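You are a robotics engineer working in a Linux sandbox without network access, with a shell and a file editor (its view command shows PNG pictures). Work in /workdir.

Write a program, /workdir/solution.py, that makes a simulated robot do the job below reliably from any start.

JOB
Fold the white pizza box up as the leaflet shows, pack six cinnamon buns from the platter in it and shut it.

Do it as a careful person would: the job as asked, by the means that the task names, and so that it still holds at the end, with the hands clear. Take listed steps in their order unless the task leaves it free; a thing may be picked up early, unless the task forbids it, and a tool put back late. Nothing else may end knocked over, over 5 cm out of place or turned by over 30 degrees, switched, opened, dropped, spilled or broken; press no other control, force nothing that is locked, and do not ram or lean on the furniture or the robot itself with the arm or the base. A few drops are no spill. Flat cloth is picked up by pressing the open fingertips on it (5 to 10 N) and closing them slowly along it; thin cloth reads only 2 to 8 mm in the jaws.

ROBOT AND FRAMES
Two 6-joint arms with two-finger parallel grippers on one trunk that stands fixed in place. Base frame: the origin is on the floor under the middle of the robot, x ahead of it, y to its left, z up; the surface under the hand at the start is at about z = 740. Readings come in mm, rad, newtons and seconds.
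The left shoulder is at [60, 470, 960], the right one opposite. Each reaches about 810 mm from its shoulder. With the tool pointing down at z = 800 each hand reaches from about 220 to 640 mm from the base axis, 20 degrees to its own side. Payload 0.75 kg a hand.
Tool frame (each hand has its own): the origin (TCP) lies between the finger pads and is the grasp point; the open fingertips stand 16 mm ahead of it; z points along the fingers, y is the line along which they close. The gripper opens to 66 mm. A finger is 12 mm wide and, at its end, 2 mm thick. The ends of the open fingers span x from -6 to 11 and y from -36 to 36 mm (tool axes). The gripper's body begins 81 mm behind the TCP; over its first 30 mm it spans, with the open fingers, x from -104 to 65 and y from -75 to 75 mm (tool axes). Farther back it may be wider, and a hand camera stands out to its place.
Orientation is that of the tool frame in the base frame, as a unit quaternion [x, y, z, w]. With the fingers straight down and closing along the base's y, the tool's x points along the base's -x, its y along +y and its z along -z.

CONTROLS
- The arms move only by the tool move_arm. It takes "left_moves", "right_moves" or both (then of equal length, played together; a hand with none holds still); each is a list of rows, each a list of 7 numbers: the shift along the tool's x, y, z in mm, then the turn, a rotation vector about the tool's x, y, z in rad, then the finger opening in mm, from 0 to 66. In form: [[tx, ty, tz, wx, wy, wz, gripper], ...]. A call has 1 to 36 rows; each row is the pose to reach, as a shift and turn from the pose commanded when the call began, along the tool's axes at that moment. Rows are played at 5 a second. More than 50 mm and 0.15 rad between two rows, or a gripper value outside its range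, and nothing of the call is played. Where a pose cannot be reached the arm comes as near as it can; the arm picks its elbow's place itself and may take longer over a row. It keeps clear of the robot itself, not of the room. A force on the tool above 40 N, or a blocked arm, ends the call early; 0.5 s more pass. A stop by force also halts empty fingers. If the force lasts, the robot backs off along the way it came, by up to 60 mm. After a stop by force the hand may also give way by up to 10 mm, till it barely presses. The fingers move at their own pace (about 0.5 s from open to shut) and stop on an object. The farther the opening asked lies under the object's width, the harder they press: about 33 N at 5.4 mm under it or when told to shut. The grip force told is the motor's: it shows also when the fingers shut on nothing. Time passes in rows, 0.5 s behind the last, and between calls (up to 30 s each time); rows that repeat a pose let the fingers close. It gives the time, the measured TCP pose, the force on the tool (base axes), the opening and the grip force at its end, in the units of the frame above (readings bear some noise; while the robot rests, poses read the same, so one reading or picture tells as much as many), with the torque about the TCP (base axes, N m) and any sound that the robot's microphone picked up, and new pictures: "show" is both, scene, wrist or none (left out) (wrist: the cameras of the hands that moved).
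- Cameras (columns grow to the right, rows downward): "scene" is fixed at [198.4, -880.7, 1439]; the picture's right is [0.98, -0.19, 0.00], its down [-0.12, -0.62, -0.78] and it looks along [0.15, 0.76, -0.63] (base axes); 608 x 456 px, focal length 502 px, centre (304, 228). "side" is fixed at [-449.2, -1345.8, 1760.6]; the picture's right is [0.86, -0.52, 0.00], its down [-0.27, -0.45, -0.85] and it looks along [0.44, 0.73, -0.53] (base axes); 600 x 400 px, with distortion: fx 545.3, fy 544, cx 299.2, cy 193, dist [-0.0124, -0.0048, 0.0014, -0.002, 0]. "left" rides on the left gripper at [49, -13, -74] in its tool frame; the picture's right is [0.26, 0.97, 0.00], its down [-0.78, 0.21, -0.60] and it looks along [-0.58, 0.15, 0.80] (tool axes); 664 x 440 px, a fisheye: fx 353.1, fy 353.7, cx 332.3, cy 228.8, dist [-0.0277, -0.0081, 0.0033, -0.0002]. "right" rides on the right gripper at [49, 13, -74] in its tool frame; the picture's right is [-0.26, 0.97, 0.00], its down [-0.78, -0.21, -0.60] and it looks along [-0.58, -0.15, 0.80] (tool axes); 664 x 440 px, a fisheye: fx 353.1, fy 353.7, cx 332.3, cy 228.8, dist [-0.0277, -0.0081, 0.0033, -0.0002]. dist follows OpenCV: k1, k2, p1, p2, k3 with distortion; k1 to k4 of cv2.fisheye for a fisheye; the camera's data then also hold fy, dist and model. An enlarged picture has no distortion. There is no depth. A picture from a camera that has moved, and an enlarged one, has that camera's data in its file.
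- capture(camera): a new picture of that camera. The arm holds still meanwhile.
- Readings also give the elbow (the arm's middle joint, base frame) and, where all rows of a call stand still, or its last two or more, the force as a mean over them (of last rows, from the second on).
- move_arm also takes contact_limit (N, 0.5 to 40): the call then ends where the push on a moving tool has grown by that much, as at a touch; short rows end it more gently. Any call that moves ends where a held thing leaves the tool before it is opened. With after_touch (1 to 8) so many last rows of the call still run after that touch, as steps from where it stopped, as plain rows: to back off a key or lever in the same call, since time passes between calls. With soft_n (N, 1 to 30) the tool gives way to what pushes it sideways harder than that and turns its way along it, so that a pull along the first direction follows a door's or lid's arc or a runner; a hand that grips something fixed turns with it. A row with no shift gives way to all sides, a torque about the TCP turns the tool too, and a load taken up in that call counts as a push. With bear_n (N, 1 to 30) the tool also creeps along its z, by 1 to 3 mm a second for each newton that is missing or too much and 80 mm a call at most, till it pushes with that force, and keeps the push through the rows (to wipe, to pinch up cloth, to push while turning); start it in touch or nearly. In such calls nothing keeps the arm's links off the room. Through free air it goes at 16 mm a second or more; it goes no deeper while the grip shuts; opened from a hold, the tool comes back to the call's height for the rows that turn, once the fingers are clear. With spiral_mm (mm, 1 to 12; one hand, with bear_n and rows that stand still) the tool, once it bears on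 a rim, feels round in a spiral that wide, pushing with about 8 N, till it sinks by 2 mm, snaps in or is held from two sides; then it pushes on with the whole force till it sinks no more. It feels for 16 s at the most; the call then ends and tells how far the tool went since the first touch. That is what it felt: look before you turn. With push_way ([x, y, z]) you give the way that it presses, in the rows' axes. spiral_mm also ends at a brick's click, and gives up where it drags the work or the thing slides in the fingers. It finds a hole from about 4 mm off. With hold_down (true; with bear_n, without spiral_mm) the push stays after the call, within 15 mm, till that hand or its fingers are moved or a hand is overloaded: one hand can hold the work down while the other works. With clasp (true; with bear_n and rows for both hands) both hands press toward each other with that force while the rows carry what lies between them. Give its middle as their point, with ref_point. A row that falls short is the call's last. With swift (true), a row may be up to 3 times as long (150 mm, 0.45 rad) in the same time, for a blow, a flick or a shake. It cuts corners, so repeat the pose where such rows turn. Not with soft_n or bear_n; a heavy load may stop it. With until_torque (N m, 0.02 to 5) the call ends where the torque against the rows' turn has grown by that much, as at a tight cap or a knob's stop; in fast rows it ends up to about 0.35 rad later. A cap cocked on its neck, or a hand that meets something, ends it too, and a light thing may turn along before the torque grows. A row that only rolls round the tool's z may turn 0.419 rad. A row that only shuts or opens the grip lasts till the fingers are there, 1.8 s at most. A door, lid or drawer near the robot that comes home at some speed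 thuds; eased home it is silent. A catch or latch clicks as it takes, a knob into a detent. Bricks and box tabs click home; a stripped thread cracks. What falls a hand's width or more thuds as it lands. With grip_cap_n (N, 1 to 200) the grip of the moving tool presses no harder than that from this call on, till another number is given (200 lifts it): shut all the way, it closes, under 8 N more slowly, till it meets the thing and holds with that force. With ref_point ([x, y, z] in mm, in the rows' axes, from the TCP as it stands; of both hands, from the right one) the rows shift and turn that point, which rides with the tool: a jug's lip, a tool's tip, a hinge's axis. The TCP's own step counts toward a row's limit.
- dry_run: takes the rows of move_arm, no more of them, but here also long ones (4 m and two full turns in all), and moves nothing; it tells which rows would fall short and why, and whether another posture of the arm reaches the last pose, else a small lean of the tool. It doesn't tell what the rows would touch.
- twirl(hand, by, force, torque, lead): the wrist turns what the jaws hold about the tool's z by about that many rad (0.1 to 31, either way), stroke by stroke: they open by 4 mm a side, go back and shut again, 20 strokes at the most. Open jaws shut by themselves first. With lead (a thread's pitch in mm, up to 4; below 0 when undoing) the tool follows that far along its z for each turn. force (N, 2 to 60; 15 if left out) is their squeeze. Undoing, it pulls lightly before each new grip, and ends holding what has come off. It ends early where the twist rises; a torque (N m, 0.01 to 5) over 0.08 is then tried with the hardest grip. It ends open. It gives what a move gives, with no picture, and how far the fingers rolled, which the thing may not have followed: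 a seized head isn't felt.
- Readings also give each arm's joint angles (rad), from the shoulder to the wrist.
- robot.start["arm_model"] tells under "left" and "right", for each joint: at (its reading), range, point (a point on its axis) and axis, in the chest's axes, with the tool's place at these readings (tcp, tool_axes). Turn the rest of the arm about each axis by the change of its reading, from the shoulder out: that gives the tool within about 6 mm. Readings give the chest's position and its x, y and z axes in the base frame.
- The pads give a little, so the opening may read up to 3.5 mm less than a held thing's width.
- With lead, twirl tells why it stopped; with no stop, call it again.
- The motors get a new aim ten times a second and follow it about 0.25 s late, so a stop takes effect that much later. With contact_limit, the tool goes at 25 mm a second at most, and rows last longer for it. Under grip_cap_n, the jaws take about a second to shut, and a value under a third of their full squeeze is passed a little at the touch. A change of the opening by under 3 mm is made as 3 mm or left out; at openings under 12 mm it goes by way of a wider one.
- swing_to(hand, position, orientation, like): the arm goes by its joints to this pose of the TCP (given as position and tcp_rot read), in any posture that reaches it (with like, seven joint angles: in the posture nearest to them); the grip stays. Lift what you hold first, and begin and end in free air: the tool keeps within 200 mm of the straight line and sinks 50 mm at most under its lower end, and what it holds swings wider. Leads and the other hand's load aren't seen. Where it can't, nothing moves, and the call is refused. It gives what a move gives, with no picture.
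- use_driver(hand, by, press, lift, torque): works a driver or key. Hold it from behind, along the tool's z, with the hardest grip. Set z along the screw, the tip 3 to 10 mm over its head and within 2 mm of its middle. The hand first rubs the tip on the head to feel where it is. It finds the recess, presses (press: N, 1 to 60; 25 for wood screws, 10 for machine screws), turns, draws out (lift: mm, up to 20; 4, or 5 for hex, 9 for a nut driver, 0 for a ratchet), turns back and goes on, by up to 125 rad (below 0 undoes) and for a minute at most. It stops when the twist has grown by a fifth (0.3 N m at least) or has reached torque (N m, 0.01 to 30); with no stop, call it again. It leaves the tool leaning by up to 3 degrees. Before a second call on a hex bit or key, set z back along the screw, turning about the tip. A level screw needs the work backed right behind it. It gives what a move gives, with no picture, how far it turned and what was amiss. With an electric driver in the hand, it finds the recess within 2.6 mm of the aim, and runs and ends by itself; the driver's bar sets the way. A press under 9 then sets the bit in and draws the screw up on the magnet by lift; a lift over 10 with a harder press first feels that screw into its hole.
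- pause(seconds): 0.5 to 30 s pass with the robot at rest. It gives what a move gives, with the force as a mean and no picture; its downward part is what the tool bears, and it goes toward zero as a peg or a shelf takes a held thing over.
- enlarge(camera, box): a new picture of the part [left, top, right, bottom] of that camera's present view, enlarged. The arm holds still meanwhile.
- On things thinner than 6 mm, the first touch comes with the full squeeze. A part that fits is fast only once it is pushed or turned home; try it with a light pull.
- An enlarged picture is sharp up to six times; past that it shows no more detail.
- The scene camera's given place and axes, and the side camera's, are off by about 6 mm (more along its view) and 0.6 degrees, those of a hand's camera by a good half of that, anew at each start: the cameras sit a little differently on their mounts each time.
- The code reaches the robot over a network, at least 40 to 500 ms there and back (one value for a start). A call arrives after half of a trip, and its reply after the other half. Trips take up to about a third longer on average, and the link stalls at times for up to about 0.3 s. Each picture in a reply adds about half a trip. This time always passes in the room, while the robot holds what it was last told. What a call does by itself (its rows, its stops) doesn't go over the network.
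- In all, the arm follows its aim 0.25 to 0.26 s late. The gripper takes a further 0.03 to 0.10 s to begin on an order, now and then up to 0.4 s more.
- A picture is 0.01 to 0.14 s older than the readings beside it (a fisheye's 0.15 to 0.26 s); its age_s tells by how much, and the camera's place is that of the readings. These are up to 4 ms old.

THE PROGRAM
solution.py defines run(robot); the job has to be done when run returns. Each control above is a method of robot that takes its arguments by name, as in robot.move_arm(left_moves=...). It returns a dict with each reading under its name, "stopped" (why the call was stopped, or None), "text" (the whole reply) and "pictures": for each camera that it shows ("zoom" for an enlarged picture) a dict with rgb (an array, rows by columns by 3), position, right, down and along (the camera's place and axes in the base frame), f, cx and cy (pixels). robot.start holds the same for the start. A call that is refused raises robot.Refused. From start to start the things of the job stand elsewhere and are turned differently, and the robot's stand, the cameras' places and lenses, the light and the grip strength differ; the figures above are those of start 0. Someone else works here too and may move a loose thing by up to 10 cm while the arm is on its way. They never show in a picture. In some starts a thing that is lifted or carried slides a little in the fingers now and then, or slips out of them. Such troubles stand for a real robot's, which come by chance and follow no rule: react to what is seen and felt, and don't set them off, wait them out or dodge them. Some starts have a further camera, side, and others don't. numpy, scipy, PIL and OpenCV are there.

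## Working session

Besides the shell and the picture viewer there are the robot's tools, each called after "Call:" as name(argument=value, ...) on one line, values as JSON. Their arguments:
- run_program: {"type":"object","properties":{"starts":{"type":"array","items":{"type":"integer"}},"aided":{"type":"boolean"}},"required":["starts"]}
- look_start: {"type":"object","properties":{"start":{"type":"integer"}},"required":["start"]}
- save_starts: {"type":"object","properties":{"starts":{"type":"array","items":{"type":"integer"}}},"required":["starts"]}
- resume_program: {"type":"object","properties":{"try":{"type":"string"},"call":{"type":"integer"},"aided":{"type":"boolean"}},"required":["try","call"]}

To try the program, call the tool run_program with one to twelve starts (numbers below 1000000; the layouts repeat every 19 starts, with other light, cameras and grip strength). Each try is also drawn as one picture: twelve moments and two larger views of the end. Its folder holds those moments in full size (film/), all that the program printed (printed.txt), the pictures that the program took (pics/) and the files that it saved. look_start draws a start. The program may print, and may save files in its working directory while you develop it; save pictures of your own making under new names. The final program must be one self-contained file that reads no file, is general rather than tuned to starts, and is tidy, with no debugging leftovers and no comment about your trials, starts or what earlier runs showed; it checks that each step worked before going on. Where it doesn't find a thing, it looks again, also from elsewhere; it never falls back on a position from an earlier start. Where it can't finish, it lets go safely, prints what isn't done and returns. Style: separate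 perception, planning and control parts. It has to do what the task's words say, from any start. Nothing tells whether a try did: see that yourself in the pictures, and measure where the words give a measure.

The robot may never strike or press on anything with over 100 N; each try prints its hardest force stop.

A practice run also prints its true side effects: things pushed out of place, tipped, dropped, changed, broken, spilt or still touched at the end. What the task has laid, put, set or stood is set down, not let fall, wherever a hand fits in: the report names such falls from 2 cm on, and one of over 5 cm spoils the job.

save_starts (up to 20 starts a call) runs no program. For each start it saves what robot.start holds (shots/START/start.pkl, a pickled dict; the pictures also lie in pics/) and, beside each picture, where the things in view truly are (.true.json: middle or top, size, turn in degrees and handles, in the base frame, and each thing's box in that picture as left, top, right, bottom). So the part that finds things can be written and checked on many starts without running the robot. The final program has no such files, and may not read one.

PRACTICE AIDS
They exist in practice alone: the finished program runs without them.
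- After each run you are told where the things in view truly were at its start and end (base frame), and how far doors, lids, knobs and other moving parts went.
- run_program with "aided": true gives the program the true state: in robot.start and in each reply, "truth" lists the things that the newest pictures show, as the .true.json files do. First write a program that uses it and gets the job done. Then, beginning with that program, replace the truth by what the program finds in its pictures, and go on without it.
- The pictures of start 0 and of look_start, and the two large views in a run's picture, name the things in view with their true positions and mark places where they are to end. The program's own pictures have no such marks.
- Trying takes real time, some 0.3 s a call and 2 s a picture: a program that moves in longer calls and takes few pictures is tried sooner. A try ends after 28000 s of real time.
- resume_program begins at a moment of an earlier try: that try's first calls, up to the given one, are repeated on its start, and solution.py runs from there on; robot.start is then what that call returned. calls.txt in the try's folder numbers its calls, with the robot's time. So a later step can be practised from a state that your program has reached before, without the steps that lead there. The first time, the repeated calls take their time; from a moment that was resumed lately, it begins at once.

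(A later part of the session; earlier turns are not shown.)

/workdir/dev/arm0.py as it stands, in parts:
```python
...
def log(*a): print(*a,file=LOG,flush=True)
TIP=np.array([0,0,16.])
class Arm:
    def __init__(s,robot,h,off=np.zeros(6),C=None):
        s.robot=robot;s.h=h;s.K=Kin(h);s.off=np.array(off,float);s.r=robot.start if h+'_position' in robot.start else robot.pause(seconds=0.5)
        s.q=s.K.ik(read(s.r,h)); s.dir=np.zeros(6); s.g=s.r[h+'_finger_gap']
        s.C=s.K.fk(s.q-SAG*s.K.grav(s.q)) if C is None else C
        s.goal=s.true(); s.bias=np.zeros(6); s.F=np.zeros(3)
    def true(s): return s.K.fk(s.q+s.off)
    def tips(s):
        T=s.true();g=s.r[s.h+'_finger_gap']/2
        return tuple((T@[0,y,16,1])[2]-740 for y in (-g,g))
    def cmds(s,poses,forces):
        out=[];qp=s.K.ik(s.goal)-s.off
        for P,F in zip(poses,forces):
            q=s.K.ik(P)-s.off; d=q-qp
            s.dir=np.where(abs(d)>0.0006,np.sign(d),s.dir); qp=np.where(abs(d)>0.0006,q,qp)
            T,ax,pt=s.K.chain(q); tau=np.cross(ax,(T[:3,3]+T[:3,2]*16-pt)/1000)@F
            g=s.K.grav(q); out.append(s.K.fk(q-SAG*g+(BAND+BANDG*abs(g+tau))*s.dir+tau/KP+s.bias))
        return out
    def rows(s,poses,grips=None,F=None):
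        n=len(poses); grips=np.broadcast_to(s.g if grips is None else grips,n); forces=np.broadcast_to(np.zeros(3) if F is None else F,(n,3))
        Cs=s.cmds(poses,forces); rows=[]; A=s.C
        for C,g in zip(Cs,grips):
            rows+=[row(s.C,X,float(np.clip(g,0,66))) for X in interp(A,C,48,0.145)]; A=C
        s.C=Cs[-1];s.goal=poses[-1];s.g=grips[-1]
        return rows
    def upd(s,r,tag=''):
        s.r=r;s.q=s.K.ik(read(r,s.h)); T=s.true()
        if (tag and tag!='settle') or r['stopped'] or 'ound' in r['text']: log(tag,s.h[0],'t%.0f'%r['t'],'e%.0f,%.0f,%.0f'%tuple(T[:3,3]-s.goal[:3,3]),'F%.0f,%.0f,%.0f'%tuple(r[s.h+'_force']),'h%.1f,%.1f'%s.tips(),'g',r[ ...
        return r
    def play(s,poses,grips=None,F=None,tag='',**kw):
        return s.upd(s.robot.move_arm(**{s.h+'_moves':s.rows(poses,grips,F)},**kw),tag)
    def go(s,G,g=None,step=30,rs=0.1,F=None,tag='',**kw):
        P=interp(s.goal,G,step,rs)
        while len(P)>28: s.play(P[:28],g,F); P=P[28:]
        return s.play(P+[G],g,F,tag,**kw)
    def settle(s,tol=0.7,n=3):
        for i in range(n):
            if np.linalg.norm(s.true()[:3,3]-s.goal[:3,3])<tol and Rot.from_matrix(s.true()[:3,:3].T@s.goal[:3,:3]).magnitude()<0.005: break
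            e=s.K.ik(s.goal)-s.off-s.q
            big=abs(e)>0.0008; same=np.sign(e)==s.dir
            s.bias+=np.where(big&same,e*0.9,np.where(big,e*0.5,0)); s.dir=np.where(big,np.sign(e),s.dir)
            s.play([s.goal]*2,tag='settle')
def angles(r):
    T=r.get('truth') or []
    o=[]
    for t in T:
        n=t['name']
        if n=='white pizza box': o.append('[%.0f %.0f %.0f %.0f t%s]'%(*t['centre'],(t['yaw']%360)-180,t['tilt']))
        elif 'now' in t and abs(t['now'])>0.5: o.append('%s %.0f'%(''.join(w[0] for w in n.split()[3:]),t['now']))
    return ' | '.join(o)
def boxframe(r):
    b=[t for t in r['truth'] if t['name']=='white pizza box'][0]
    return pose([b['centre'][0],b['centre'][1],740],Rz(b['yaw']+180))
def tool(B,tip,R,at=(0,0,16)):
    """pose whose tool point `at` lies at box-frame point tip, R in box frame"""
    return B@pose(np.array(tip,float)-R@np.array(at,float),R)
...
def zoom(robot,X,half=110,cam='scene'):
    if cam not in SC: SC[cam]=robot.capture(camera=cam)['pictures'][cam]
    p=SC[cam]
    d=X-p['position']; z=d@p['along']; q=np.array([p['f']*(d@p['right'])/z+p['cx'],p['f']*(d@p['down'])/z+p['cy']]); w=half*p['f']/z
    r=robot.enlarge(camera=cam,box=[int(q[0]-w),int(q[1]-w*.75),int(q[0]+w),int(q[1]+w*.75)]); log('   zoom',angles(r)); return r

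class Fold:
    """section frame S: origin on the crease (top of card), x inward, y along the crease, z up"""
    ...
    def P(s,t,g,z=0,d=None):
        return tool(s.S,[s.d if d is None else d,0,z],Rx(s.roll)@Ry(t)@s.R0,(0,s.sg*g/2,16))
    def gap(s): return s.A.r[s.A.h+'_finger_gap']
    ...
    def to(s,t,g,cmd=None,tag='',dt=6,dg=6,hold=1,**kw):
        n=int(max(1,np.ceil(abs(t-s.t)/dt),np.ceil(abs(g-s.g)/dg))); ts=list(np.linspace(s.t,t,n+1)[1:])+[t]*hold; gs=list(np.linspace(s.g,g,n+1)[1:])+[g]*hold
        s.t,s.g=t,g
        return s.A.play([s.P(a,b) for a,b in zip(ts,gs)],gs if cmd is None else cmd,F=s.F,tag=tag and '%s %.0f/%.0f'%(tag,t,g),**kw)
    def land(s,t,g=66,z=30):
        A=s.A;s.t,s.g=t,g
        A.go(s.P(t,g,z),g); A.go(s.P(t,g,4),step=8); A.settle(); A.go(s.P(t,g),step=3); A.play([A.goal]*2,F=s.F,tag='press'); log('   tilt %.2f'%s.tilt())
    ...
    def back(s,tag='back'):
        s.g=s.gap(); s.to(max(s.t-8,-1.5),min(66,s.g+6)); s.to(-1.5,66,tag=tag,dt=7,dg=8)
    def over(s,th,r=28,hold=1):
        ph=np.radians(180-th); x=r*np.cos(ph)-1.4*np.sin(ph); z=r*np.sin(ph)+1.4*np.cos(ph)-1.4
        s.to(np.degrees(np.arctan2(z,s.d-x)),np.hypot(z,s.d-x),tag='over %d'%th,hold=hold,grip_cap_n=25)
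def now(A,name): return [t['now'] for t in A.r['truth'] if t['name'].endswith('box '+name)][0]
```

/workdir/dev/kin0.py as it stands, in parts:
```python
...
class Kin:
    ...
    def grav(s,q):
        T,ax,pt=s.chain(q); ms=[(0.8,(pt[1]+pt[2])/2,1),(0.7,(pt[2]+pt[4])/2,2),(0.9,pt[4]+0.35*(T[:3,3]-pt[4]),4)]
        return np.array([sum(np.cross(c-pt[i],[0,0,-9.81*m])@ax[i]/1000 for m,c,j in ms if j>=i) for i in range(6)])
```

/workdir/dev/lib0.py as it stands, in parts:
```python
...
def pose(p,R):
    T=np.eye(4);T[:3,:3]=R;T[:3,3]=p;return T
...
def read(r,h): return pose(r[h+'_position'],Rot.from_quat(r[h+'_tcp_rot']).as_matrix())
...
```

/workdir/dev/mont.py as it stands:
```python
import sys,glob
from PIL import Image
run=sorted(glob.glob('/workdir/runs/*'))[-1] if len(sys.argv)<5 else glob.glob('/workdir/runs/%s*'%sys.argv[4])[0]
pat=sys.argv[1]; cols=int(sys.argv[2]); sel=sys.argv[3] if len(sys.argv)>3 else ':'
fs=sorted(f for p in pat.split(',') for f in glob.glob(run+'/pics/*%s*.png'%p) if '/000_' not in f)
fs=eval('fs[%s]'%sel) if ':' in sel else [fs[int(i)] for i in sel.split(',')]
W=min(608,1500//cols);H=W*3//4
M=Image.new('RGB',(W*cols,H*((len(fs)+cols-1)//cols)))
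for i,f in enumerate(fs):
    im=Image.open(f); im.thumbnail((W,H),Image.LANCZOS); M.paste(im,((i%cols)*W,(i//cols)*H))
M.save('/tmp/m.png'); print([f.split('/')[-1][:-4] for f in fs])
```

```bash
cd /workdir && cat $(ls -d runs/* | tail -1)/log.txt; python3 dev/mont.py zoom,right 3
```

```text
press r t12 e3,1,0 F-6,-4,16 h3.5,0.2 g 66.0 0.1   [437 -230 741 2 t0]
   tilt -2.81
shut -2/60 r t20 e-0,1,0 F-7,-3,17 h3.0,0.7 g 61.0 9.1   [437 -229 741 2 t0]
tilt 16/61 r t23 e1,1,0 F-8,-5,18 h3.5,19.7 g 60.0 5.5   [437 -229 741 2 t0] | rs 21
back -2/66 r t25 e-1,-0,1 F7,4,-1 h3.6,2.1 g 66.0 0.1   [437 -230 741 2 t0] | rs 4
tilt 45/58 r t33 e-2,-1,-1 F-12,-7,17 h5.1,40.3 g 49.2 9.7   [440 -230 741 2 t0] | rs 50
back -2/66 r t36 e0,-0,1 F6,7,-2 h3.3,1.6 g 64.0 0.3   [445 -230 741 2 t0] | rs 22
tilt 45/46 r t44 e0,-1,1 F-11,-6,20 h4.3,35.8 g 44.4 6.3   [444 -229 741 2 t0] | rs 70
back -2/66 r t48 e1,-0,1 F7,5,-2 h3.5,1.4 g 66.0 0.0   [447 -229 741 2 t0] | rs 33
tilt 45/29 r t55 e5,-0,-4 F-1,-1,7 h4.6,13.2 g 12.4 3.6   [442 -229 741 2 t0] | rs 117
back -2/66 r t59 e1,-0,1 F7,4,-2 h3.6,1.5 g 66.0 0.2   [445 -229 741 2 t0] | rs 62
over 125 47/31 r t68 e-3,-0,1 F-14,-7,20 h4.3,25.5 g 28.8 0.1   [444 -230 741 2 t0] | rs 122
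back -2/66 r t71 e1,-0,1 F8,5,-2 h3.7,1.7 g 66.0 0.3   [450 -229 741 2 t0] | rs 66
over 125 47/31 r t76 e-2,-1,1 F-14,-6,20 h4.3,25.6 g 28.8 0.1   [449 -229 741 2 t0] | rs 118
dwell r t107 e-1,0,1 F-7,-3,19 h4.4,25.7 g 29.0 0.2   [450 -228 741 2 t0] | rs 118
back -2/66 r t110 e0,-0,1 F7,5,-2 h3.5,1.4 g 66.0 0.2   [454 -229 741 2 t0] | rs 66
wait r t141 e-2,-2,0 F1,2,-1 h3.3,1.4 g 66.0 0.0   [452 -229 741 2 t0] | rs 66
over 125 40/35 r t149 e0,0,1 F-11,-6,19 h4.1,25.6 g 33.6 0.0   [451 -229 741 2 t0] | rs 113
over 145 39/25 r t151 e-2,0,1 F-9,-4,20 h4.2,19.2 g 23.6 0.1   [452 -229 741 2 t0] | rs 122
   zoom [452 -229 741 2 t0] | rs 122
back -2/66 r t155 e2,-1,1 F8,5,-1 h3.5,1.6 g 66.0 0.1   [457 -230 741 2 t0] | rs 68
over 125 40/35 r t159 e-1,-1,1 F-13,-6,18 h4.2,25.7 g 33.6 0.0   [455 -229 741 3 t0] | rs 108
over 160 30/19 r t161 e-1,1,1 F8,5,0 h4.1,13.5 g 18.8 0.2   [464 -229 741 2 t0] | rs 110
   zoom [464 -229 741 2 t0] | rs 110
back -2/66 r t166 e1,-1,0 F9,4,-2 h3.4,1.3 g 66.0 0.1   [466 -230 741 2 t0] | rs 68
over 140 36/37 r t173 e-2,0,1 F-13,-7,20 h3.9,25.3 g 35.6 0.1   [465 -230 741 2 t0] | rs 108
over 170 16/23 r t175 e-2,0,1 F7,4,0 h4.0,9.8 g 21.8 0.0   [472 -230 741 1 t0] | rs 99
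   zoom [472 -230 741 1 t0] | rs 98
back -2/66 r t178 e1,-1,0 F9,4,-2 h3.3,1.4 g 66.0 1.1   [474 -231 741 2 t0] | rs 68
over 140 36/37 r t182 e-2,-1,1 F-13,-8,21 h3.8,25.4 g 36.0 0.1   [473 -231 741 2 t0] | rs 99
over 178 3/21 r t184 e-3,-0,1 F6,3,1 h3.5,4.9 g 20.8 0.1   [477 -231 741 1 t0] | rs 81
   zoom [477 -231 741 1 t0] | rs 81
back -2/66 r t188 e0,-2,1 F8,4,-2 h3.6,1.4 g 66.0 0.0   [474 -230 741 2 t0] | rs 68
up r t190 e0,1,0 F-1,-0,-7 h83.1,83.1 g 66.0 0.0   [474 -230 742 2 t0] | rs 68
wait r t221 e4,3,5 F1,2,-4 h88.3,87.4 g 66.0 0.0   [474 -230 742 2 t0] | rs 68
   zoom [474 -230 742 2 t0] | rs 68
['066_zoom', '073_zoom', '083_zoom', '090_zoom', '095_right', '098_zoom']
```

```bash
cd /workdir && cat > solution.py <<'E'
import sys; sys.path.insert(0,'/workdir/dev')
from arm0 import *
def run(robot):
    B=boxframe(robot.start)
    R=Arm(robot,'right',np.radians([0,-.22,.34,-.53,.08,1.27]))
    C=pose([-101.5,0,2.8],np.eye(3))
    f=Fold(R,B@C); f.d=7
    f.land(-2.4)
    f.to(-2.4,61,grip_cap_n=8); f.to(-2.4,60,0,tag='shut')
    f.to(16,f.gap(),0,tag='tilt',dt=2)
    for k in range(3):
        f.back(); th=now(R,'right side')
        f.to(-1.5,min(66,f.d+53.5*np.cos(np.radians(th))+2))
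        f.to(-1.5,f.g-2,0)
        f.to(20,f.gap(),0,dt=4); f.to(45,f.gap(),0,tag='tilt',dt=4)
    def hop():
        f.back(); th=now(R,'right side'); R.play([f.P(f.t,f.g,4)]*2); f.S=boxframe(R.r)@C; f.hop(min(58,62-53.5*np.cos(np.radians(th)))); log('d',f.d,angles(R.r))
    for th in (140,150,160,170,178):
        hop(); f.to(30,52); f.over(125,35,0); f.over(th,32); zoom(robot,(B@[-80,0,30,1])[:3],90)
    f.back()
    R.go(f.P(0,66,80),tag='up'); robot.capture(camera='right'); zoom(robot,(B@[-80,0,30,1])[:3],120)
E
```

```text
(no output)
```

Call:
run_program(starts=[12], aided=true)

```text
start 12: the program ran to its end; ended at 133 s after 84 calls; force stops 0; side effects: none; picture: runs/013_start12/film.png
truly, at the start (base frame, mm): white pizza box middle [437.0, -230.0, 741.0], turned -178.0 degrees; cinnamon bun middle [392.0, 38.0, 762.0], turned 165.0 degrees; white pizza box inside top [437.0, -231.0, 743.0], turned -178.0 degrees; cinnamon bun middle [561.0, 63.0, 762.0], turned 73.0 degrees; cinnamon bun middle [477.0, 50.0, 762.0], turned -61.0 degrees; cinnamon bun middle [548.0, 146.0, 762.0], turned 6.0 degrees; cinnamon bun middle [380.0, 121.0, 762.0], turned 98.0 degrees; cinnamon bun middle [464.0, 133.0, 762.0], turned -128.0 degrees; white pizza box right front ear middle [305.0, -122.0, 741.0], turned to -0.0 degrees (shut 90.0, open 0.0); white pizza box right side middle [309.0, -234.0, 741.0], turned to 0.0 degrees (shut 90.0, open 0.0); white pizza box front wall middle [433.0, -116.0, 741.0], turned to -0.0 degrees (shut 90.0, open 0.0); white pizza box wall top middle [432.0, -86.0, 741.0], turned to -0.0 degrees (shut 90.0, open 0.0); white pizza box inner wall middle [431.0, -57.0, 741.0], turned to -0.0 degrees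 (shut 90.0, open 0.0); white pizza box right back ear middle [314.0, -347.0, 741.0], turned to 0.0 degrees (shut 90.0, open 0.0); white pizza box back wall middle [441.0, -343.0, 741.0], turned to -0.0 degrees (shut 90.0, open 0.0); platter middle [470.0, 92.0, 745.0], turned -82.0 degrees
truly, at the end (base frame, mm): white pizza box middle [498.0, -234.0, 742.0], turned 178.0 degrees; cinnamon bun middle [392.0, 38.0, 762.0], turned 165.0 degrees; white pizza box inside top [498.0, -236.0, 743.0], turned 178.0 degrees; cinnamon bun middle [561.0, 63.0, 762.0], turned 73.0 degrees; cinnamon bun middle [477.0, 50.0, 762.0], turned -61.0 degrees; cinnamon bun middle [548.0, 146.0, 762.0], turned 6.0 degrees; cinnamon bun middle [380.0, 121.0, 762.0], turned 98.0 degrees; cinnamon bun middle [464.0, 133.0, 762.0], turned -128.0 degrees; white pizza box right side middle [393.0, -231.0, 768.0], turned to 83.0 degrees (shut 90.0, open 0.0); white pizza box right back ear middle [389.0, -343.0, 768.0], turned to -0.9 degrees (shut 90.0, open 0.0); white pizza box right front ear middle [396.0, -118.0, 768.0], turned to -0.9 degrees (shut 90.0, open 0.0); white pizza box back wall middle [494.0, -347.0, 741.0], turned to -0.0 degrees (shut 90.0, open 0.0); white pizza box front wall middle [501.0, -121.0, 742.0], turned to 0.0 degrees (shut 90.0, open 0.0); white pizza box wall top middle [502.0, -91.0, 742.0], turned to -0.0 degrees (shut 90.0, open 0.0); white pizza box inner wall middle [503.0, -61.0, 742.0], turned to 0.0 degrees (shut 90.0, open 0.0); white pizza box left side middle [626.0, -238.0, 742.0], turned to 0.3 degrees (shut 90.0, open 0.0)
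truly, parts that move: white pizza box right front ear turns from 90 (shut) to 0 (open) degrees: -0 at the start, -9.5 to -0 on the way, -0.9 at the end; white pizza box right side turns from 90 (shut) to 0 (open) degrees: 0 at the start, 0 to 140.6 on the way, 83 at the end; white pizza box front wall turns from 90 (shut) to 0 (open) degrees: -0 at the start, -0 to 0.1 on the way, 0 at the end; white pizza box wall top turns from 90 (shut) to 0 (open) degrees: -0 at the start, -0 to -0 on the way, -0 at the end; white pizza box inner wall turns from 90 (shut) to 0 (open) degrees: -0 at the start, -0 to -0 on the way, 0 at the end; white pizza box right back ear turns from 90 (shut) to 0 (open) degrees: 0 at the start, -9.6 to 0 on the way, -0.9 at the end; white pizza box back wall turns from 90 (shut) to 0 (open) degrees: -0 at the start, -0 to -0 on the way, -0 at the end; white pizza box right lid wing turns from 90 (shut) to 0 (open) degrees: 0 at the start, 0 to 0 on the way, 0 at the end
```

```bash
cd /workdir && tail -n +9 $(ls -d runs/* | tail -1)/log.txt; python3 dev/mont.py zoom,right 4
```

```text
back -2/66 r t48 e1,-1,1 F8,5,-2 h3.5,1.4 g 66.0 0.0   [446 -229 741 2 t0] | rs 33
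tilt 45/27 r t55 e4,-1,-5 F-5,-3,9 h4.6,10.4 g 8.4 3.2   [440 -229 741 2 t0] | rs 122
back -2/66 r t59 e1,-1,1 F7,5,-3 h3.5,1.4 g 66.0 0.1   [445 -229 741 2 t0] | rs 64
d 38.29569129090639 [444 -229 741 2 t0] | rs 64
over 125 55/34 r t68 e-0,-1,1 F-13,-8,21 h4.6,31.9 g 33.2 0.1   [444 -229 741 2 t0] | rs 130
over 140 54/25 r t70 e2,-1,2 F12,7,1 h5.0,24.4 g 24.2 2.0   [449 -229 741 2 t0] | rs 136 | rbe -3 | rfe -3
   zoom [449 -229 741 2 t0] | rs 136 | rbe -3 | rfe -3
back -2/66 r t74 e0,-1,1 F8,5,-1 h3.4,1.6 g 66.0 0.4   [451 -229 741 2 t0] | rs 75 | rbe -1 | rfe -1
d 48.063008787618315 [451 -229 741 2 t0] | rs 75 | rbe -1 | rfe -1
over 125 44/40 r t83 e0,-1,1 F-13,-6,19 h4.2,31.3 g 39.2 0.0   [451 -229 741 2 t0] | rs 128 | rbe -1 | rfe -1
over 150 37/26 r t85 e-0,0,5 F9,4,5 h7.4,23.8 g 27.6 4.2   [454 -228 741 2 t0] | rs 138 | rfe -4 | rbe -4
   zoom [454 -228 741 2 t0] | rs 138 | rfe -5 | rbe -5
back -2/66 r t88 e0,-2,1 F8,4,-2 h3.5,1.4 g 66.0 0.1   [455 -229 741 2 t0] | rs 79 | rbe -1 | rfe -1
d 51.516881283025306 [455 -229 741 2 t0] | rs 79 | rbe -1 | rfe -1
over 125 41/43 r t97 e0,-1,1 F-13,-7,18 h4.4,31.2 g 41.2 0.0   [455 -229 741 2 t0] | rs 128 | rfe -1 | rbe -1
over 160 26/24 r t98 e-1,-0,8 F7,4,10 h10.9,22.1 g 25.4 4.4   [462 -230 741 1 t0] | rs 139 | rfe -6 | rbe -6
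   zoom [462 -230 741 1 t0] | rs 140 | rfe -7 | rbe -7
back -2/66 r t102 e0,-2,0 F9,5,-2 h3.4,1.3 g 66.0 0.1   [461 -231 741 1 t0] | rs 81 | rbe -1 | rfe -1
d 53.722994332978445 [461 -231 741 1 t0] | rs 81 | rfe -1 | rbe -1
over 125 39/45 r t111 e1,-1,1 F-13,-6,18 h4.0,31.1 g 43.4 0.0   [461 -231 741 1 t0] | rs 128 | rfe -1 | rbe -1
over 170 14/23 r t113 e-1,1,11 F4,2,13 h13.6,19.5 g 24.4 4.0   [472 -232 741 0 t0] | rs 140 | rfe -6 | rbe -6
   zoom [472 -232 741 0 t0] | rs 140 | rfe -7 | rbe -7
back -2/66 r t116 e0,-2,1 F8,5,-3 h3.5,1.6 g 66.0 0.1   [486 -233 741 0 t0] | rs 82 | rbe -1 | rfe -1
d 54.64671678701264 [485 -233 741 0 t0] | rs 82 | rbe -1 | rfe -1
over 125 38/45 r t125 e0,-1,1 F-14,-7,19 h3.9,31.2 g 44.4 0.1   [486 -233 741 0 t0] | rs 126 | rbe -1 | rfe -1
over 178 3/23 r t127 e-2,1,13 F-0,-1,16 h15.6,16.7 g 23.8 3.9   [498 -234 741 -2 t0] | rs 140 | rfe -7 | rbe -7
   zoom [498 -234 741 -2 t0] | rs 141 | rfe -8 | rbe -8
back -2/66 r t131 e1,-3,0 F9,6,-2 h3.4,1.4 g 66.0 0.6   [498 -234 741 -2 t0] | rs 83 | rbe -1 | rfe -1
up r t132 e0,1,-1 F-2,-0,-6 h82.0,81.9 g 65.6 0.1   [498 -234 742 -2 t0] | rs 83 | rbe -1 | rfe -1
   zoom [498 -234 742 -2 t0] | rs 83 | rbe -1 | rfe -1
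['051_zoom', '063_zoom', '075_zoom', '087_zoom', '099_zoom', '104_right', '105_zoom']
```

View /tmp/m.png

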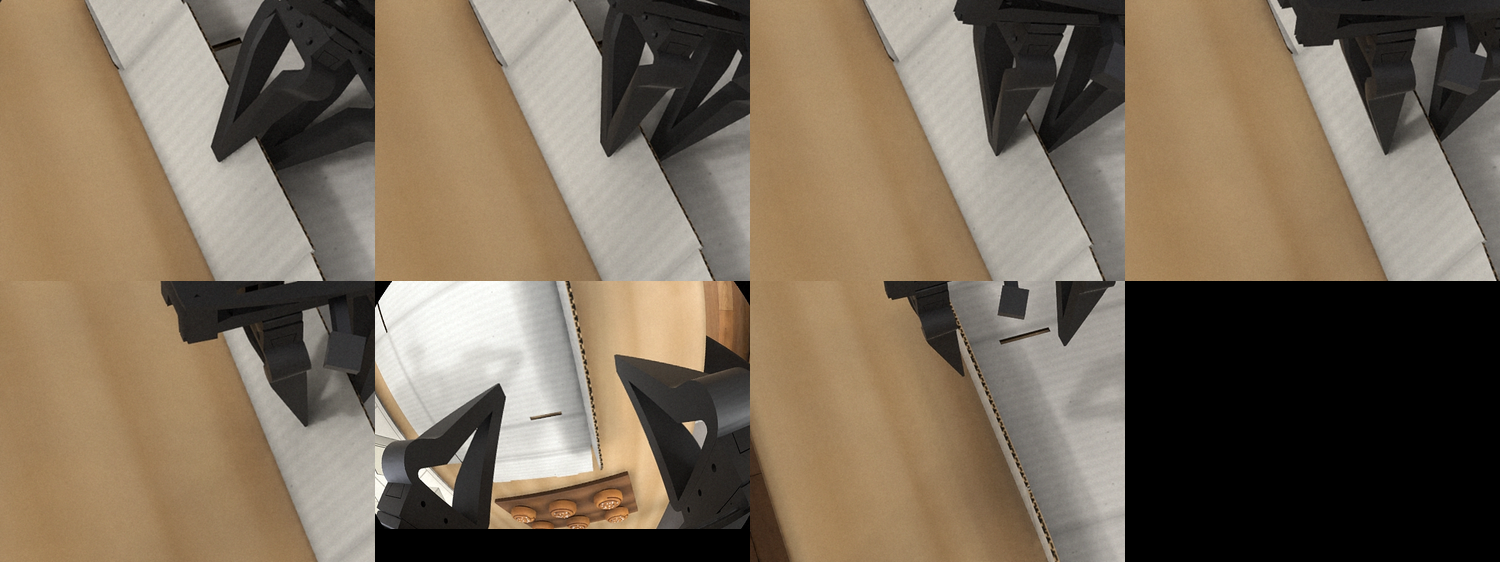

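```bash
cd /workdir
head -5 runs/013_start12/calls.txt | cut -c1-200; tail -3 runs/013_start12/calls.txt | cut -c1-200; python3 dev/top.py >/dev/null 2>&1; cat dev/top.py; ls /tmp/*.png
```

```text
1 4.3 s move_arm
2 6.1 s move_arm
3 7.3 s move_arm
4 8.5 s move_arm
5 9.7 s move_arm
82 132.3 s move_arm
83 132.6 s capture
84 133.0 s enlarge
import sys; sys.path.insert(0,'/workdir/dev')
from vis0 import *
tiles=[]
for s in range(19):
    d=pickle.load(open(f'shots/{s}/start.pkl','rb')); p=d['pictures']['scene']
    xs=np.arange(900,100,-3.5); ys=np.arange(330,-740,-3.5); Y,X=np.meshgrid(ys,xs)
    q=proj(p,tf(np.linalg.inv(campose(p)),np.stack([X,Y,0*X+740],-1))).astype(np.float32)
    im=cv2.remap(p['rgb'][...,::-1].copy(),q[...,0],q[...,1],cv2.INTER_LINEAR)
    for x in range(200,900,100): cv2.line(im,(0,int((900-x)/3.5)),(1000 if x in (200,600) else 8,int((900-x)/3.5)),(0,0,255),1)
    for y in range(-700,301,100): cv2.line(im,(int((330-y)/3.5),0),(int((330-y)/3.5),1000 if y==0 else 8),(0,0,255),1)
    cv2.putText(im,str(s),(12,25),0,0.7,(0,255,255),2); tiles.append(im)
tiles.append(tiles[0]*0)
cv2.imwrite('/tmp/m.png',np.vstack([np.hstack(tiles[i:i+5]) for i in range(0,20,5)]))
/tmp/m.png
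/tmp/m0.png
/tmp/m1.png
/tmp/m12.png
/tmp/m18.png
/tmp/m6.png
```

```bash
cd /workdir && mkdir -p dev/ck && cat > dev/exp.py <<'E'
from arm0 import *
import os,glob
class Count:
    def __init__(s,robot,n=0): s._r=robot;s.n=n;s.start=robot.start;s.Refused=robot.Refused
    def __getattr__(s,k):
        f=getattr(s._r,k)
        def g(**kw): s.n+=1; return f(**kw)
        return g
def stages(robot,init,L,stop=None):
    t=robot.start.get('t',0); key='/workdir/dev/ck/%.1f.pkl'
    robot=Count(robot)
    if t>0.5:
        J,robot.n,last=pickle.load(open(key%t,'rb')); i=[n for n,_ in L].index(last)+1
    else: J=init(robot); i=0
    for name,f in L[i:]:
        for A in J.values():
            if isinstance(A,Arm): A.robot=robot
        log('==',name); f(robot,J)
        r=J['R'].upd(robot.pause(seconds=0.5),'end')
        for A in J.values():
            if isinstance(A,Arm): A.robot=None
        pickle.dump((J,robot.n,name),open(key%r['t'],'wb')); log('CKPT',name,'call',robot.n)
        if name==stop: break
def two(B,a,b,roll=0,ref=DOWN):
    """pose with the fingertips at a and b (box frame)"""
    a=np.array(a,float);b=np.array(b,float); g=np.linalg.norm(b-a); y=(b-a)/g
    if y@ref[:,1]<0: y=-y
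    z=np.array([0,0,-1.])+y*y[2]; z/=np.linalg.norm(z); R=np.stack([np.cross(y,z),y,z],1)@Ry(roll)
    return B@pose((a+b)/2-16*R[:,2],R),g
def crease(A,names,org,yaw,L,finals,flip=False,d=7,upto=55):
    C=pose([*org,2.8],Rz(yaw)); f=Fold(A,boxframe(A.r)@C,flip); f.d=d
    ang=lambda:sum(now(A,n) for n in names)
    g0=min(66,d+L+6); f.land(-np.degrees(2.5/(d+L)),g0,z=70)
    f.to(f.t,d+L+.5,grip_cap_n=8); f.to(f.t,d+L-.5,0,tag='shut')
    f.to(16,f.gap(),0,tag='tilt',dt=2)
    for k in range(5):
        f.back(); th=ang()
        if th>upto: break
        f.to(-1.5,min(66,f.d+L*np.cos(np.radians(th))+2))
        f.to(-1.5,f.g-2,0)
        f.to(20,f.gap(),0,dt=4); f.to(45,f.gap(),0,tag='tilt',dt=4)
    for th in finals:
        A.play([f.P(f.t,f.g,4)]*2); f.S=boxframe(A.r)@C; f.hop(min(L+5,62-L*np.cos(np.radians(ang()))))
        f.to(30,52); f.over(125,.55*L,0); f.over(th,.52*L); f.back()
    A.go(f.P(0,66,75),tag='up')
def ear(A,su,sv,tag=''):
    B=boxframe(A.r); K=lambda a,b,z=0:np.array([su*(101.5-a),sv*(83.7+b),2.8+z])
    a=(18,-34)
    def P(b,z=0):
        return two(B,K(*a,z),K(*b,z+0.06*np.hypot(b[0]-a[0],b[1]-a[1])))
    path=[(-16,21),(-6,23),(5,23),(17,17),(24,4),(24,-8),(22,-20)]
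    T,g=P(path[0],70); A.go(T,g,grip_cap_n=25); A.go(P(path[0],4)[0],step=12); A.settle(1.5); F=[0,0,-12]; A.play([P(path[0])[0]]*2,F=F,tag='press')
    for b0,b1 in zip(path,path[1:]):
        Ps=[P(np.array(b0)+(np.array(b1)-b0)*k/3) for k in (1,2,3)]
        A.play([p[0] for p in Ps],[p[1] for p in Ps],F=F,tag='ear %s'%(b1,))
    zoom(A.robot,(B@[*K(20,0,25),1])[:3],80)
    Ps=[P(b) for b in ((22,-10),(20,0),(18,12),(18,24))]; A.play([p[0] for p in Ps],[p[1] for p in Ps],F=F,tag='open')
    A.go(P((18,24),75)[0],tag='up')
E
cat > solution.py <<'E'
import sys; sys.path.insert(0,'/workdir/dev')
from exp import *
def init(robot): return {'R':Arm(robot,'right',np.radians([0,-.22,.34,-.53,.08,1.27]))}
def drag(robot,J):
    A=J['R'];B=boxframe(A.r); G=pose([390,-230,740],np.eye(3)); R0=Rz(90)@DOWN
    A.go(tool(B,[0,-40,30],R0),66); A.go(tool(B,[0,-40,2.8],R0),step=8); F=[0,0,-12]; A.play([A.goal]*2,F=F)
    A.go(tool(G,[0,-40,2.8],R0),step=8,F=F,tag='drag'); A.go(tool(G,[0,-40,60],R0))
def look(robot,J): zoom(robot,boxframe(J['R'].r)[:3,3],200)
def run(robot):
    stages(robot,init,[('drag',drag),
     ('rs',lambda r,J:crease(J['R'],['right side'],(-101.5,0),0,53.5,[142,146])),
     ('ls',lambda r,J:crease(J['R'],['left side'],(101.5,0),180,53.5,[142,146],True)),
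     ('rfe',lambda r,J:ear(J['R'],-1,1)),('lfe',lambda r,J:ear(J['R'],1,1)),('look',look)])
E
```

```text
(no output)
```

Call:
run_program(starts=[12], aided=true)

```text
start 12: the program ran to its end; ended at 272 s after 151 calls; force stops 6, the hardest at 50 N; side effects: none; picture: runs/014_start12/film.png
truly, at the start (base frame, mm): white pizza box middle [437.0, -230.0, 741.0], turned -178.0 degrees; cinnamon bun middle [392.0, 38.0, 762.0], turned 165.0 degrees; white pizza box inside top [437.0, -231.0, 743.0], turned -178.0 degrees; cinnamon bun middle [561.0, 63.0, 762.0], turned 73.0 degrees; cinnamon bun middle [477.0, 50.0, 762.0], turned -61.0 degrees; cinnamon bun middle [548.0, 146.0, 762.0], turned 6.0 degrees; cinnamon bun middle [380.0, 121.0, 762.0], turned 98.0 degrees; cinnamon bun middle [464.0, 133.0, 762.0], turned -128.0 degrees; white pizza box right front ear middle [305.0, -122.0, 741.0], turned to -0.0 degrees (shut 90.0, open 0.0); white pizza box right side middle [309.0, -234.0, 741.0], turned to 0.0 degrees (shut 90.0, open 0.0); white pizza box front wall middle [433.0, -116.0, 741.0], turned to -0.0 degrees (shut 90.0, open 0.0); white pizza box wall top middle [432.0, -86.0, 741.0], turned to -0.0 degrees (shut 90.0, open 0.0); white pizza box inner wall middle [431.0, -57.0, 741.0], turned to -0.0 degrees (shut 90.0, open 0.0); white pizza box right back ear middle [314.0, -347.0, 741.0], turned to 0.0 degrees (shut 90.0, open 0.0); white pizza box back wall middle [441.0, -343.0, 741.0], turned to -0.0 degrees (shut 90.0, open 0.0); platter middle [470.0, 92.0, 745.0], turned -82.0 degrees
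truly, at the end (base frame, mm): white pizza box middle [561.0, -332.0, 742.0], turned 171.0 degrees; cinnamon bun middle [392.0, 38.0, 762.0], turned 165.0 degrees; white pizza box inside top [561.0, -334.0, 743.0], turned 171.0 degrees; cinnamon bun middle [561.0, 63.0, 762.0], turned 73.0 degrees; cinnamon bun middle [477.0, 50.0, 762.0], turned -61.0 degrees; cinnamon bun middle [548.0, 146.0, 762.0], turned 6.0 degrees; cinnamon bun middle [380.0, 121.0, 762.0], turned 98.0 degrees; cinnamon bun middle [464.0, 133.0, 762.0], turned -128.0 degrees; white pizza box front wall middle [578.0, -221.0, 742.0], turned to 0.0 degrees (shut 90.0, open 0.0); white pizza box wall top middle [583.0, -191.0, 742.0], turned to 0.1 degrees (shut 90.0, open 0.0); white pizza box inner wall middle [587.0, -162.0, 742.0], turned to 0.0 degrees (shut 90.0, open 0.0); white pizza box left front ear middle [705.0, -241.0, 742.0], turned to 0.0 degrees (shut 90.0, open 0.0); white pizza box right front ear middle [456.0, -202.0, 756.0], turned to -1.0 degrees (shut 90.0, open 0.0); white pizza box left side middle [688.0, -352.0, 742.0], turned to 0.1 degrees (shut 90.0, open 0.0); white pizza box right side middle [439.0, -314.0, 757.0], turned to 34.9 degrees (shut 90.0, open 0.0); white pizza box back wall middle [544.0, -444.0, 742.0], turned to -0.0 degrees (shut 90.0, open 0.0)
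truly, parts that move: white pizza box right front ear turns from 90 (shut) to 0 (open) degrees: -0 at the start, -3.5 to 0.4 on the way, -1 at the end; white pizza box right side turns from 90 (shut) to 0 (open) degrees: 0 at the start, 0 to 137.6 on the way, 34.9 at the end; white pizza box front wall turns from 90 (shut) to 0 (open) degrees: -0 at the start, -0 to 0.3 on the way, 0 at the end; white pizza box wall top turns from 90 (shut) to 0 (open) degrees: -0 at the start, -0 to 0.1 on the way, 0.1 at the end; white pizza box inner wall turns from 90 (shut) to 0 (open) degrees: -0 at the start, -0 to -0 on the way, 0 at the end; white pizza box right back ear turns from 90 (shut) to 0 (open) degrees: 0 at the start, -3.6 to 0 on the way, -0.6 at the end; white pizza box back wall turns from 90 (shut) to 0 (open) degrees: -0 at the start, -0.1 to 0.1 on the way, -0 at the end; white pizza box left side turns from 90 (shut) to 0 (open) degrees: 0 at the start, 0 to 0.1 on the way, 0.1 at the end
```

```bash
cd /workdir && cat $(ls -d runs/* | tail -1)/log.txt | cut -c1-150; python3 dev/mont.py zoom,right 3
```

```text
== drag
drag r t10 e1,-3,0 F9,3,-0 h3.3,3.2 g 66.0 0.1   [410 -229 741 3 t0]
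end r t12 e-2,-1,-2 F-1,-1,-6 h57.5,57.9 g 66.0 0.0   [409 -229 742 3 t0]
CKPT drag call 6
== rs
press r t23 e0,1,1 F-1,-0,18 h3.5,0.6 g 66.0 0.1   [409 -229 741 3 t0]
   tilt -2.57
shut -2/60 r t31 e-0,1,1 F-5,-2,18 h3.5,1.1 g 60.8 9.3   [409 -229 741 3 t0]
tilt 16/61 r t34 e1,1,1 F-8,-6,19 h3.9,20.2 g 59.8 5.3   [409 -229 741 3 t0] | rs 21
back -2/66 r t36 e-0,0,1 F7,4,-2 h3.5,1.5 g 66.0 0.1   [409 -230 741 3 t0] | rs 4
tilt 45/58 r t44 e-2,-1,-1 F-10,-6,17 h5.1,40.3 g 49.2 9.2   [412 -229 741 3 t0] | rs 50
back -2/66 r t48 e0,-0,0 F6,4,-2 h3.4,1.4 g 64.2 0.5   [417 -229 741 2 t0] | rs 22
tilt 45/46 r t55 e-0,-1,1 F-9,-6,20 h4.5,36.0 g 44.4 6.6   [416 -229 741 3 t0] | rs 70
back -2/66 r t59 e0,-1,1 F7,5,-2 h3.6,1.9 g 64.0 0.0   [417 -229 741 3 t0] | rs 33
tilt 45/32 r t67 e4,-1,-3 F-1,-2,11 h4.7,17.4 g 18.2 2.8   [414 -229 741 3 t0] | rs 110
back -2/66 r t70 e-1,-1,0 F7,5,-2 h3.3,1.6 g 66.0 0.6   [416 -229 741 3 t0] | rs 57
over 125 54/29 r t80 e-4,-1,1 F-15,-8,20 h4.4,26.8 g 27.4 0.3   [414 -229 741 3 t0] | rs 130
over 142 55/21 r t82 e-1,1,2 F-17,-9,22 h4.8,21.9 g 20.8 0.0   [420 -227 741 3 t0] | rs 135 | rfe -3 | rbe -3
back -2/66 r t86 e0,-1,1 F7,4,-1 h3.4,1.7 g 66.0 0.0   [421 -228 741 3 t0] | rs 74 | rfe -1 | rbe -1
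over 125 37/39 r t94 e-1,-1,1 F-13,-6,20 h4.0,26.8 g 37.4 0.1   [421 -228 741 3 t0] | rs 126 | rfe -1 | rbe -1
over 146 32/29 r t96 e-1,0,4 F8,4,4 h6.8,21.7 g 28.0 4.1   [424 -227 741 3 t0] | rs 138 | rfe -4 | rbe -4
back -2/66 r t99 e1,-1,1 F8,5,-2 h3.7,1.8 g 65.6 1.1   [425 -229 741 3 t0] | rs 77 | rfe -1 | rbe -1
up r t101 e0,-0,0 F-2,1,-6 h78.0,77.9 g 65.6 0.1   [425 -229 742 3 t0] | rs 77 | rfe -1 | rbe -1
end r t102 e0,-0,0 F-0,1,-6 h78.3,78.2 g 65.6 0.1   [425 -229 742 3 t0] | rs 77 | rfe -1 | rbe -1
CKPT rs call 56
== ls
press r t114 e2,1,1 F-0,-1,13 h1.2,3.4 g 65.6 0.3   [425 -229 741 3 t0]
   tilt -1.84
shut -2/60 r t120 e-4,-1,2 F4,2,-1 h3.6,3.6 g 0.0 0.0   [392 -235 742 6 t0]
tilt 16/0 r t123 e-1,-3,1 F12,5,-1 h4.0,4.0 g 0.0 0.2   [375 -241 741 7 t0]
back -2/66 r t127 e-4,0,-0 F-20,-9,17 h0.6,3.2 g 65.8 0.1   [373 -241 741 8 t0]
tilt 45/0 r t135 e4,-3,1 F5,1,14 h3.9,3.9 g 0.0 24.4   [378 -240 741 8 t0]
back -2/66 r t139 e-1,0,-0 F-17,-8,16 h0.5,2.9 g 66.0 0.4   [375 -240 741 8 t0]
tilt 45/14 r t147 e-0,-5,-4 F3,2,13 h3.9,3.9 g 0.0 12.6   [378 -239 741 8 t0]
back -2/66 r t151 e-1,-1,0 F-15,-7,16 h1.3,3.3 g 66.0 0.0   [374 -239 741 8 t0]
tilt 45/8 r t158 e1,-5,-2 F1,-0,15 h3.6,3.6 g 0.0 0.2   [375 -239 742 8 t0]
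back -2/66 r t162 e-2,-1,-0 F-18,-9,17 h0.5,3.1 g 66.0 0.2   [372 -238 741 9 t0]
tilt 45/0 r t171 e3,-4,1 F0,-1,17 h3.9,3.9 g 0.0 8.5   [376 -238 742 9 t0]
back -2/66 r t175 e-1,-1,-0 F-16,-8,17 h0.7,3.1 g 66.0 1.4   [371 -238 742 10 t0]
tilt 45/16 r t182 e-0,-4,-5 F4,1,12 h3.9,3.9 g 0.0 23.5   [375 -237 742 10 t0]
over 125 107/25 r t192 e15,3,21 F-3,-3,-1 h40.7,5.4 g 40.8 0.0 stopped in row 7 (right hand): the force on the tool passed its limit at 40 N (the read
over 142 127/21 r t193 e21,11,54 F-2,-0,0 h62.2,40.9 g 22.0 0.0 stopped in row 4 (right hand): the force on the tool passed its limit at 49 N (the rea
back -2/66 r t199 e16,13,24 F-21,-12,2 h15.8,38.3 g 58.6 0.0   [385 -228 742 9 t0]
over 125 107/25 r t210 e0,4,59 F1,-0,-1 h79.2,55.0 g 24.4 0.0 stopped in row 13 (right hand): the force on the tool passed its limit at 45 N (the read
over 146 132/21 r t212 e-1,9,90 F4,4,-5 h101.8,80.7 g 21.2 0.1 stopped in row 4 (right hand): the force on the tool passed its limit at 42 N (the read
back -2/66 r t218 e-0,13,65 F-17,-9,4 h55.5,81.2 g 62.2 0.0   [404 -217 742 10 t0] | rs 61
up r t219 e3,14,-1 F-16,-8,3 h64.9,91.3 g 66.0 0.2   [404 -217 742 10 t0] | rs 61
end r t220 e3,14,-1 F-15,-7,5 h65.2,91.5 g 66.0 0.1   [404 -217 742 10 t0] | rs 61
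CKPT ls call 116
== rfe
press r t231 e-62,36,8 F-0,-8,29 h1.8,25.4 g 65.4 0.0   [420 -217 742 4 t0] | rfe -1 | rs 10 | rbe -1
ear (-6, 23) r t233 e-62,36,7 F-3,-13,28 h1.7,24.3 g 62.0 0.0   [422 -218 742 4 t0] | rs 10 | rbe -1
ear (5, 23) r t234 e-62,38,7 F-2,-14,28 h1.8,23.2 g 59.0 0.0   [422 -218 742 4 t0] | rs 11 | rbe -1
ear (17, 17) r t236 e-62,39,5 F-0,-11,24 h1.8,19.5 g 50.2 0.3   [422 -219 742 5 t0] | rs 11 | rbe -1
ear (24, 4) r t237 e-69,43,3 F3,4,1 h2.0,14.5 g 38.4 0.1   [421 -219 742 5 t0] | rs 25 | rbe -1
ear (24, -8) r t239 e-75,42,1 F5,6,-6 h1.3,9.5 g 26.6 0.0   [421 -219 742 5 t0] | rs 31 | rbe -1
ear (22, -20) r t240 e-76,42,2 F6,7,-7 h4.2,8.5 g 14.6 0.0   [421 -219 742 5 t0] | rs 31 | rbe -1
   zoom [421 -219 742 5 t0] | rs 31 | rbe -1
open r t243 e-80,31,-5 F-9,-19,17 h-9.2,10.2 g 58.6 1.4   [424 -219 742 4 t0] | rs 31 | rbe -1
up r t244 e3,61,-31 F-2,-1,-6 h41.3,56.8 g 58.0 0.0   [451 -222 742 -1 t0] | rs 35 | rbe -1
end r t246 e3,61,-30 F-2,-1,-6 h42.3,57.8 g 58.0 0.1   [451 -222 742 -1 t0] | rs 35 | rbe -1
CKPT rfe call 133
== lfe
 r t248 e-79,66,-63 F10,9,-0 h5.7,19.7 g 64.8 0.0 stopped in row 7 (right hand): the force on the tool passed its limit at 50 N (the readings are from
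settle r t251 e-106,64,6 F-3,-2,2 h5.5,25.8 g 64.8 0.1 stopped in row 2 (right hand): the force on the tool passed its limit at 46 N (the readings are
press r t257 e16,-95,6 F19,19,22 h17.8,6.8 g 65.8 2.4   [571 -317 742 -11 t0] | rfe -1 | rs 35
ear (-6, 23) r t258 e25,-98,8 F3,4,16 h22.0,6.6 g 62.0 1.4   [570 -319 742 -11 t0] | rfe -1 | rs 35
ear (5, 23) r t260 e32,-101,9 F-4,-1,17 h24.5,6.3 g 59.2 0.7   [567 -322 742 -10 t0] | rfe -1 | rs 35
ear (17, 17) r t262 e42,-98,9 F-1,0,19 h24.0,5.6 g 50.0 0.1   [563 -326 742 -10 t0] | rfe -1 | rs 35
ear (24, 4) r t263 e46,-90,8 F2,2,19 h20.8,5.1 g 38.2 0.0   [559 -330 742 -9 t0] | rfe -1 | rs 35
ear (24, -8) r t264 e45,-81,5 F-11,-3,23 h15.6,4.6 g 26.0 0.0   [558 -333 742 -9 t0] | rfe -1 | rs 35
ear (22, -20) r t266 e44,-72,3 F-13,-2,22 h10.4,4.3 g 14.0 0.0   [558 -336 742 -8 t0] | rfe -1 | rs 35
   zoom [558 -336 742 -8 t0] | rfe -1 | rs 35
open r t268 e33,-115,10 F18,11,28 h27.6,5.7 g 56.4 0.1   [558 -336 742 -8 t0] | rfe -1 | rs 35
up r t269 e48,-99,-46 F-20,-11,3 h45.9,23.3 g 58.2 0.1   [561 -332 742 -9 t0] | rfe -1 | rs 35
end r t271 e48,-99,-47 F-18,-10,3 h45.7,23.1 g 58.2 0.2   [561 -332 742 -9 t0] | rfe -1 | rs 35
CKPT lfe call 149
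== look
   zoom [561 -332 742 -9 t0] | rfe -1 | rs 35
end r t272 e48,-99,-47 F-17,-10,2 h45.7,23.1 g 58.2 0.0   [561 -332 742 -9 t0] | rfe -1 | rs 35
CKPT look call 151
['161_zoom', '178_zoom', '183_zoom']
```

```bash
cd /workdir && python3 - <<'E'
s=open('dev/arm0.py').read()
s=s.replace("""            g=s.K.grav(q); out.append""","""            if s.firm: s.dir=np.where(abs(tau)>1.5,np.sign(tau),s.dir)
            g=s.K.grav(q); out.append""")
s=s.replace("class Arm:\n","class Arm:\n    firm=False\n")
s=s.replace("""        return r
    def play(""","""        if r['stopped'] and 'passed its limit' in r['stopped']: raise RuntimeError('stop')
        return r
    def play(""")
s=s.replace("r['stopped'] or '',","(r['stopped'] or '')[:90],")
open('dev/arm0.py','w').write(s)
s=open('dev/exp.py').read()
s=s.replace("""f.to(f.t,d+L+.5,grip_cap_n=8); f.to(f.t,d+L-.5,0,tag='shut')
    f.to(16,f.gap(),0,tag='tilt',dt=2)
""","""f.F[2]=-17; f.to(f.t,d+L+.5,grip_cap_n=8); A.firm=True; f.to(f.t,f.g,tag='firm'); f.to(f.t,f.g,0,tag='shut'); A.firm=False
    f.to(16,f.gap(),0,tag='tilt',dt=2); f.F[2]=-13
    assert ang()>12
""")
s=s.replace("f.back(); th=ang()","f.back(''); th=ang()").replace("f.over(125,.55*L,0); f.over(th,.52*L)","f.over(125,.55*L,0,''); f.over(th,.52*L)")
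open('dev/exp.py','w').write(s)
s=open('dev/arm0.py').read()
s=s.replace("def over(s,th,r=28,hold=1):","def over(s,th,r=28,hold=1,tag='over'):").replace("tag='over %d'%th","tag=tag and 'over %d'%th")
open('dev/arm0.py','w').write(s)
E
cat > dev/L <<'E'
#!/bin/bash
cd /workdir; d=$(ls -d runs/* | tail -1); echo $d; tail -n ${1:-100} $d/log.txt | cut -c1-170 | grep -v '^end'
E
chmod +x dev/L
```

```text
(no output)
```

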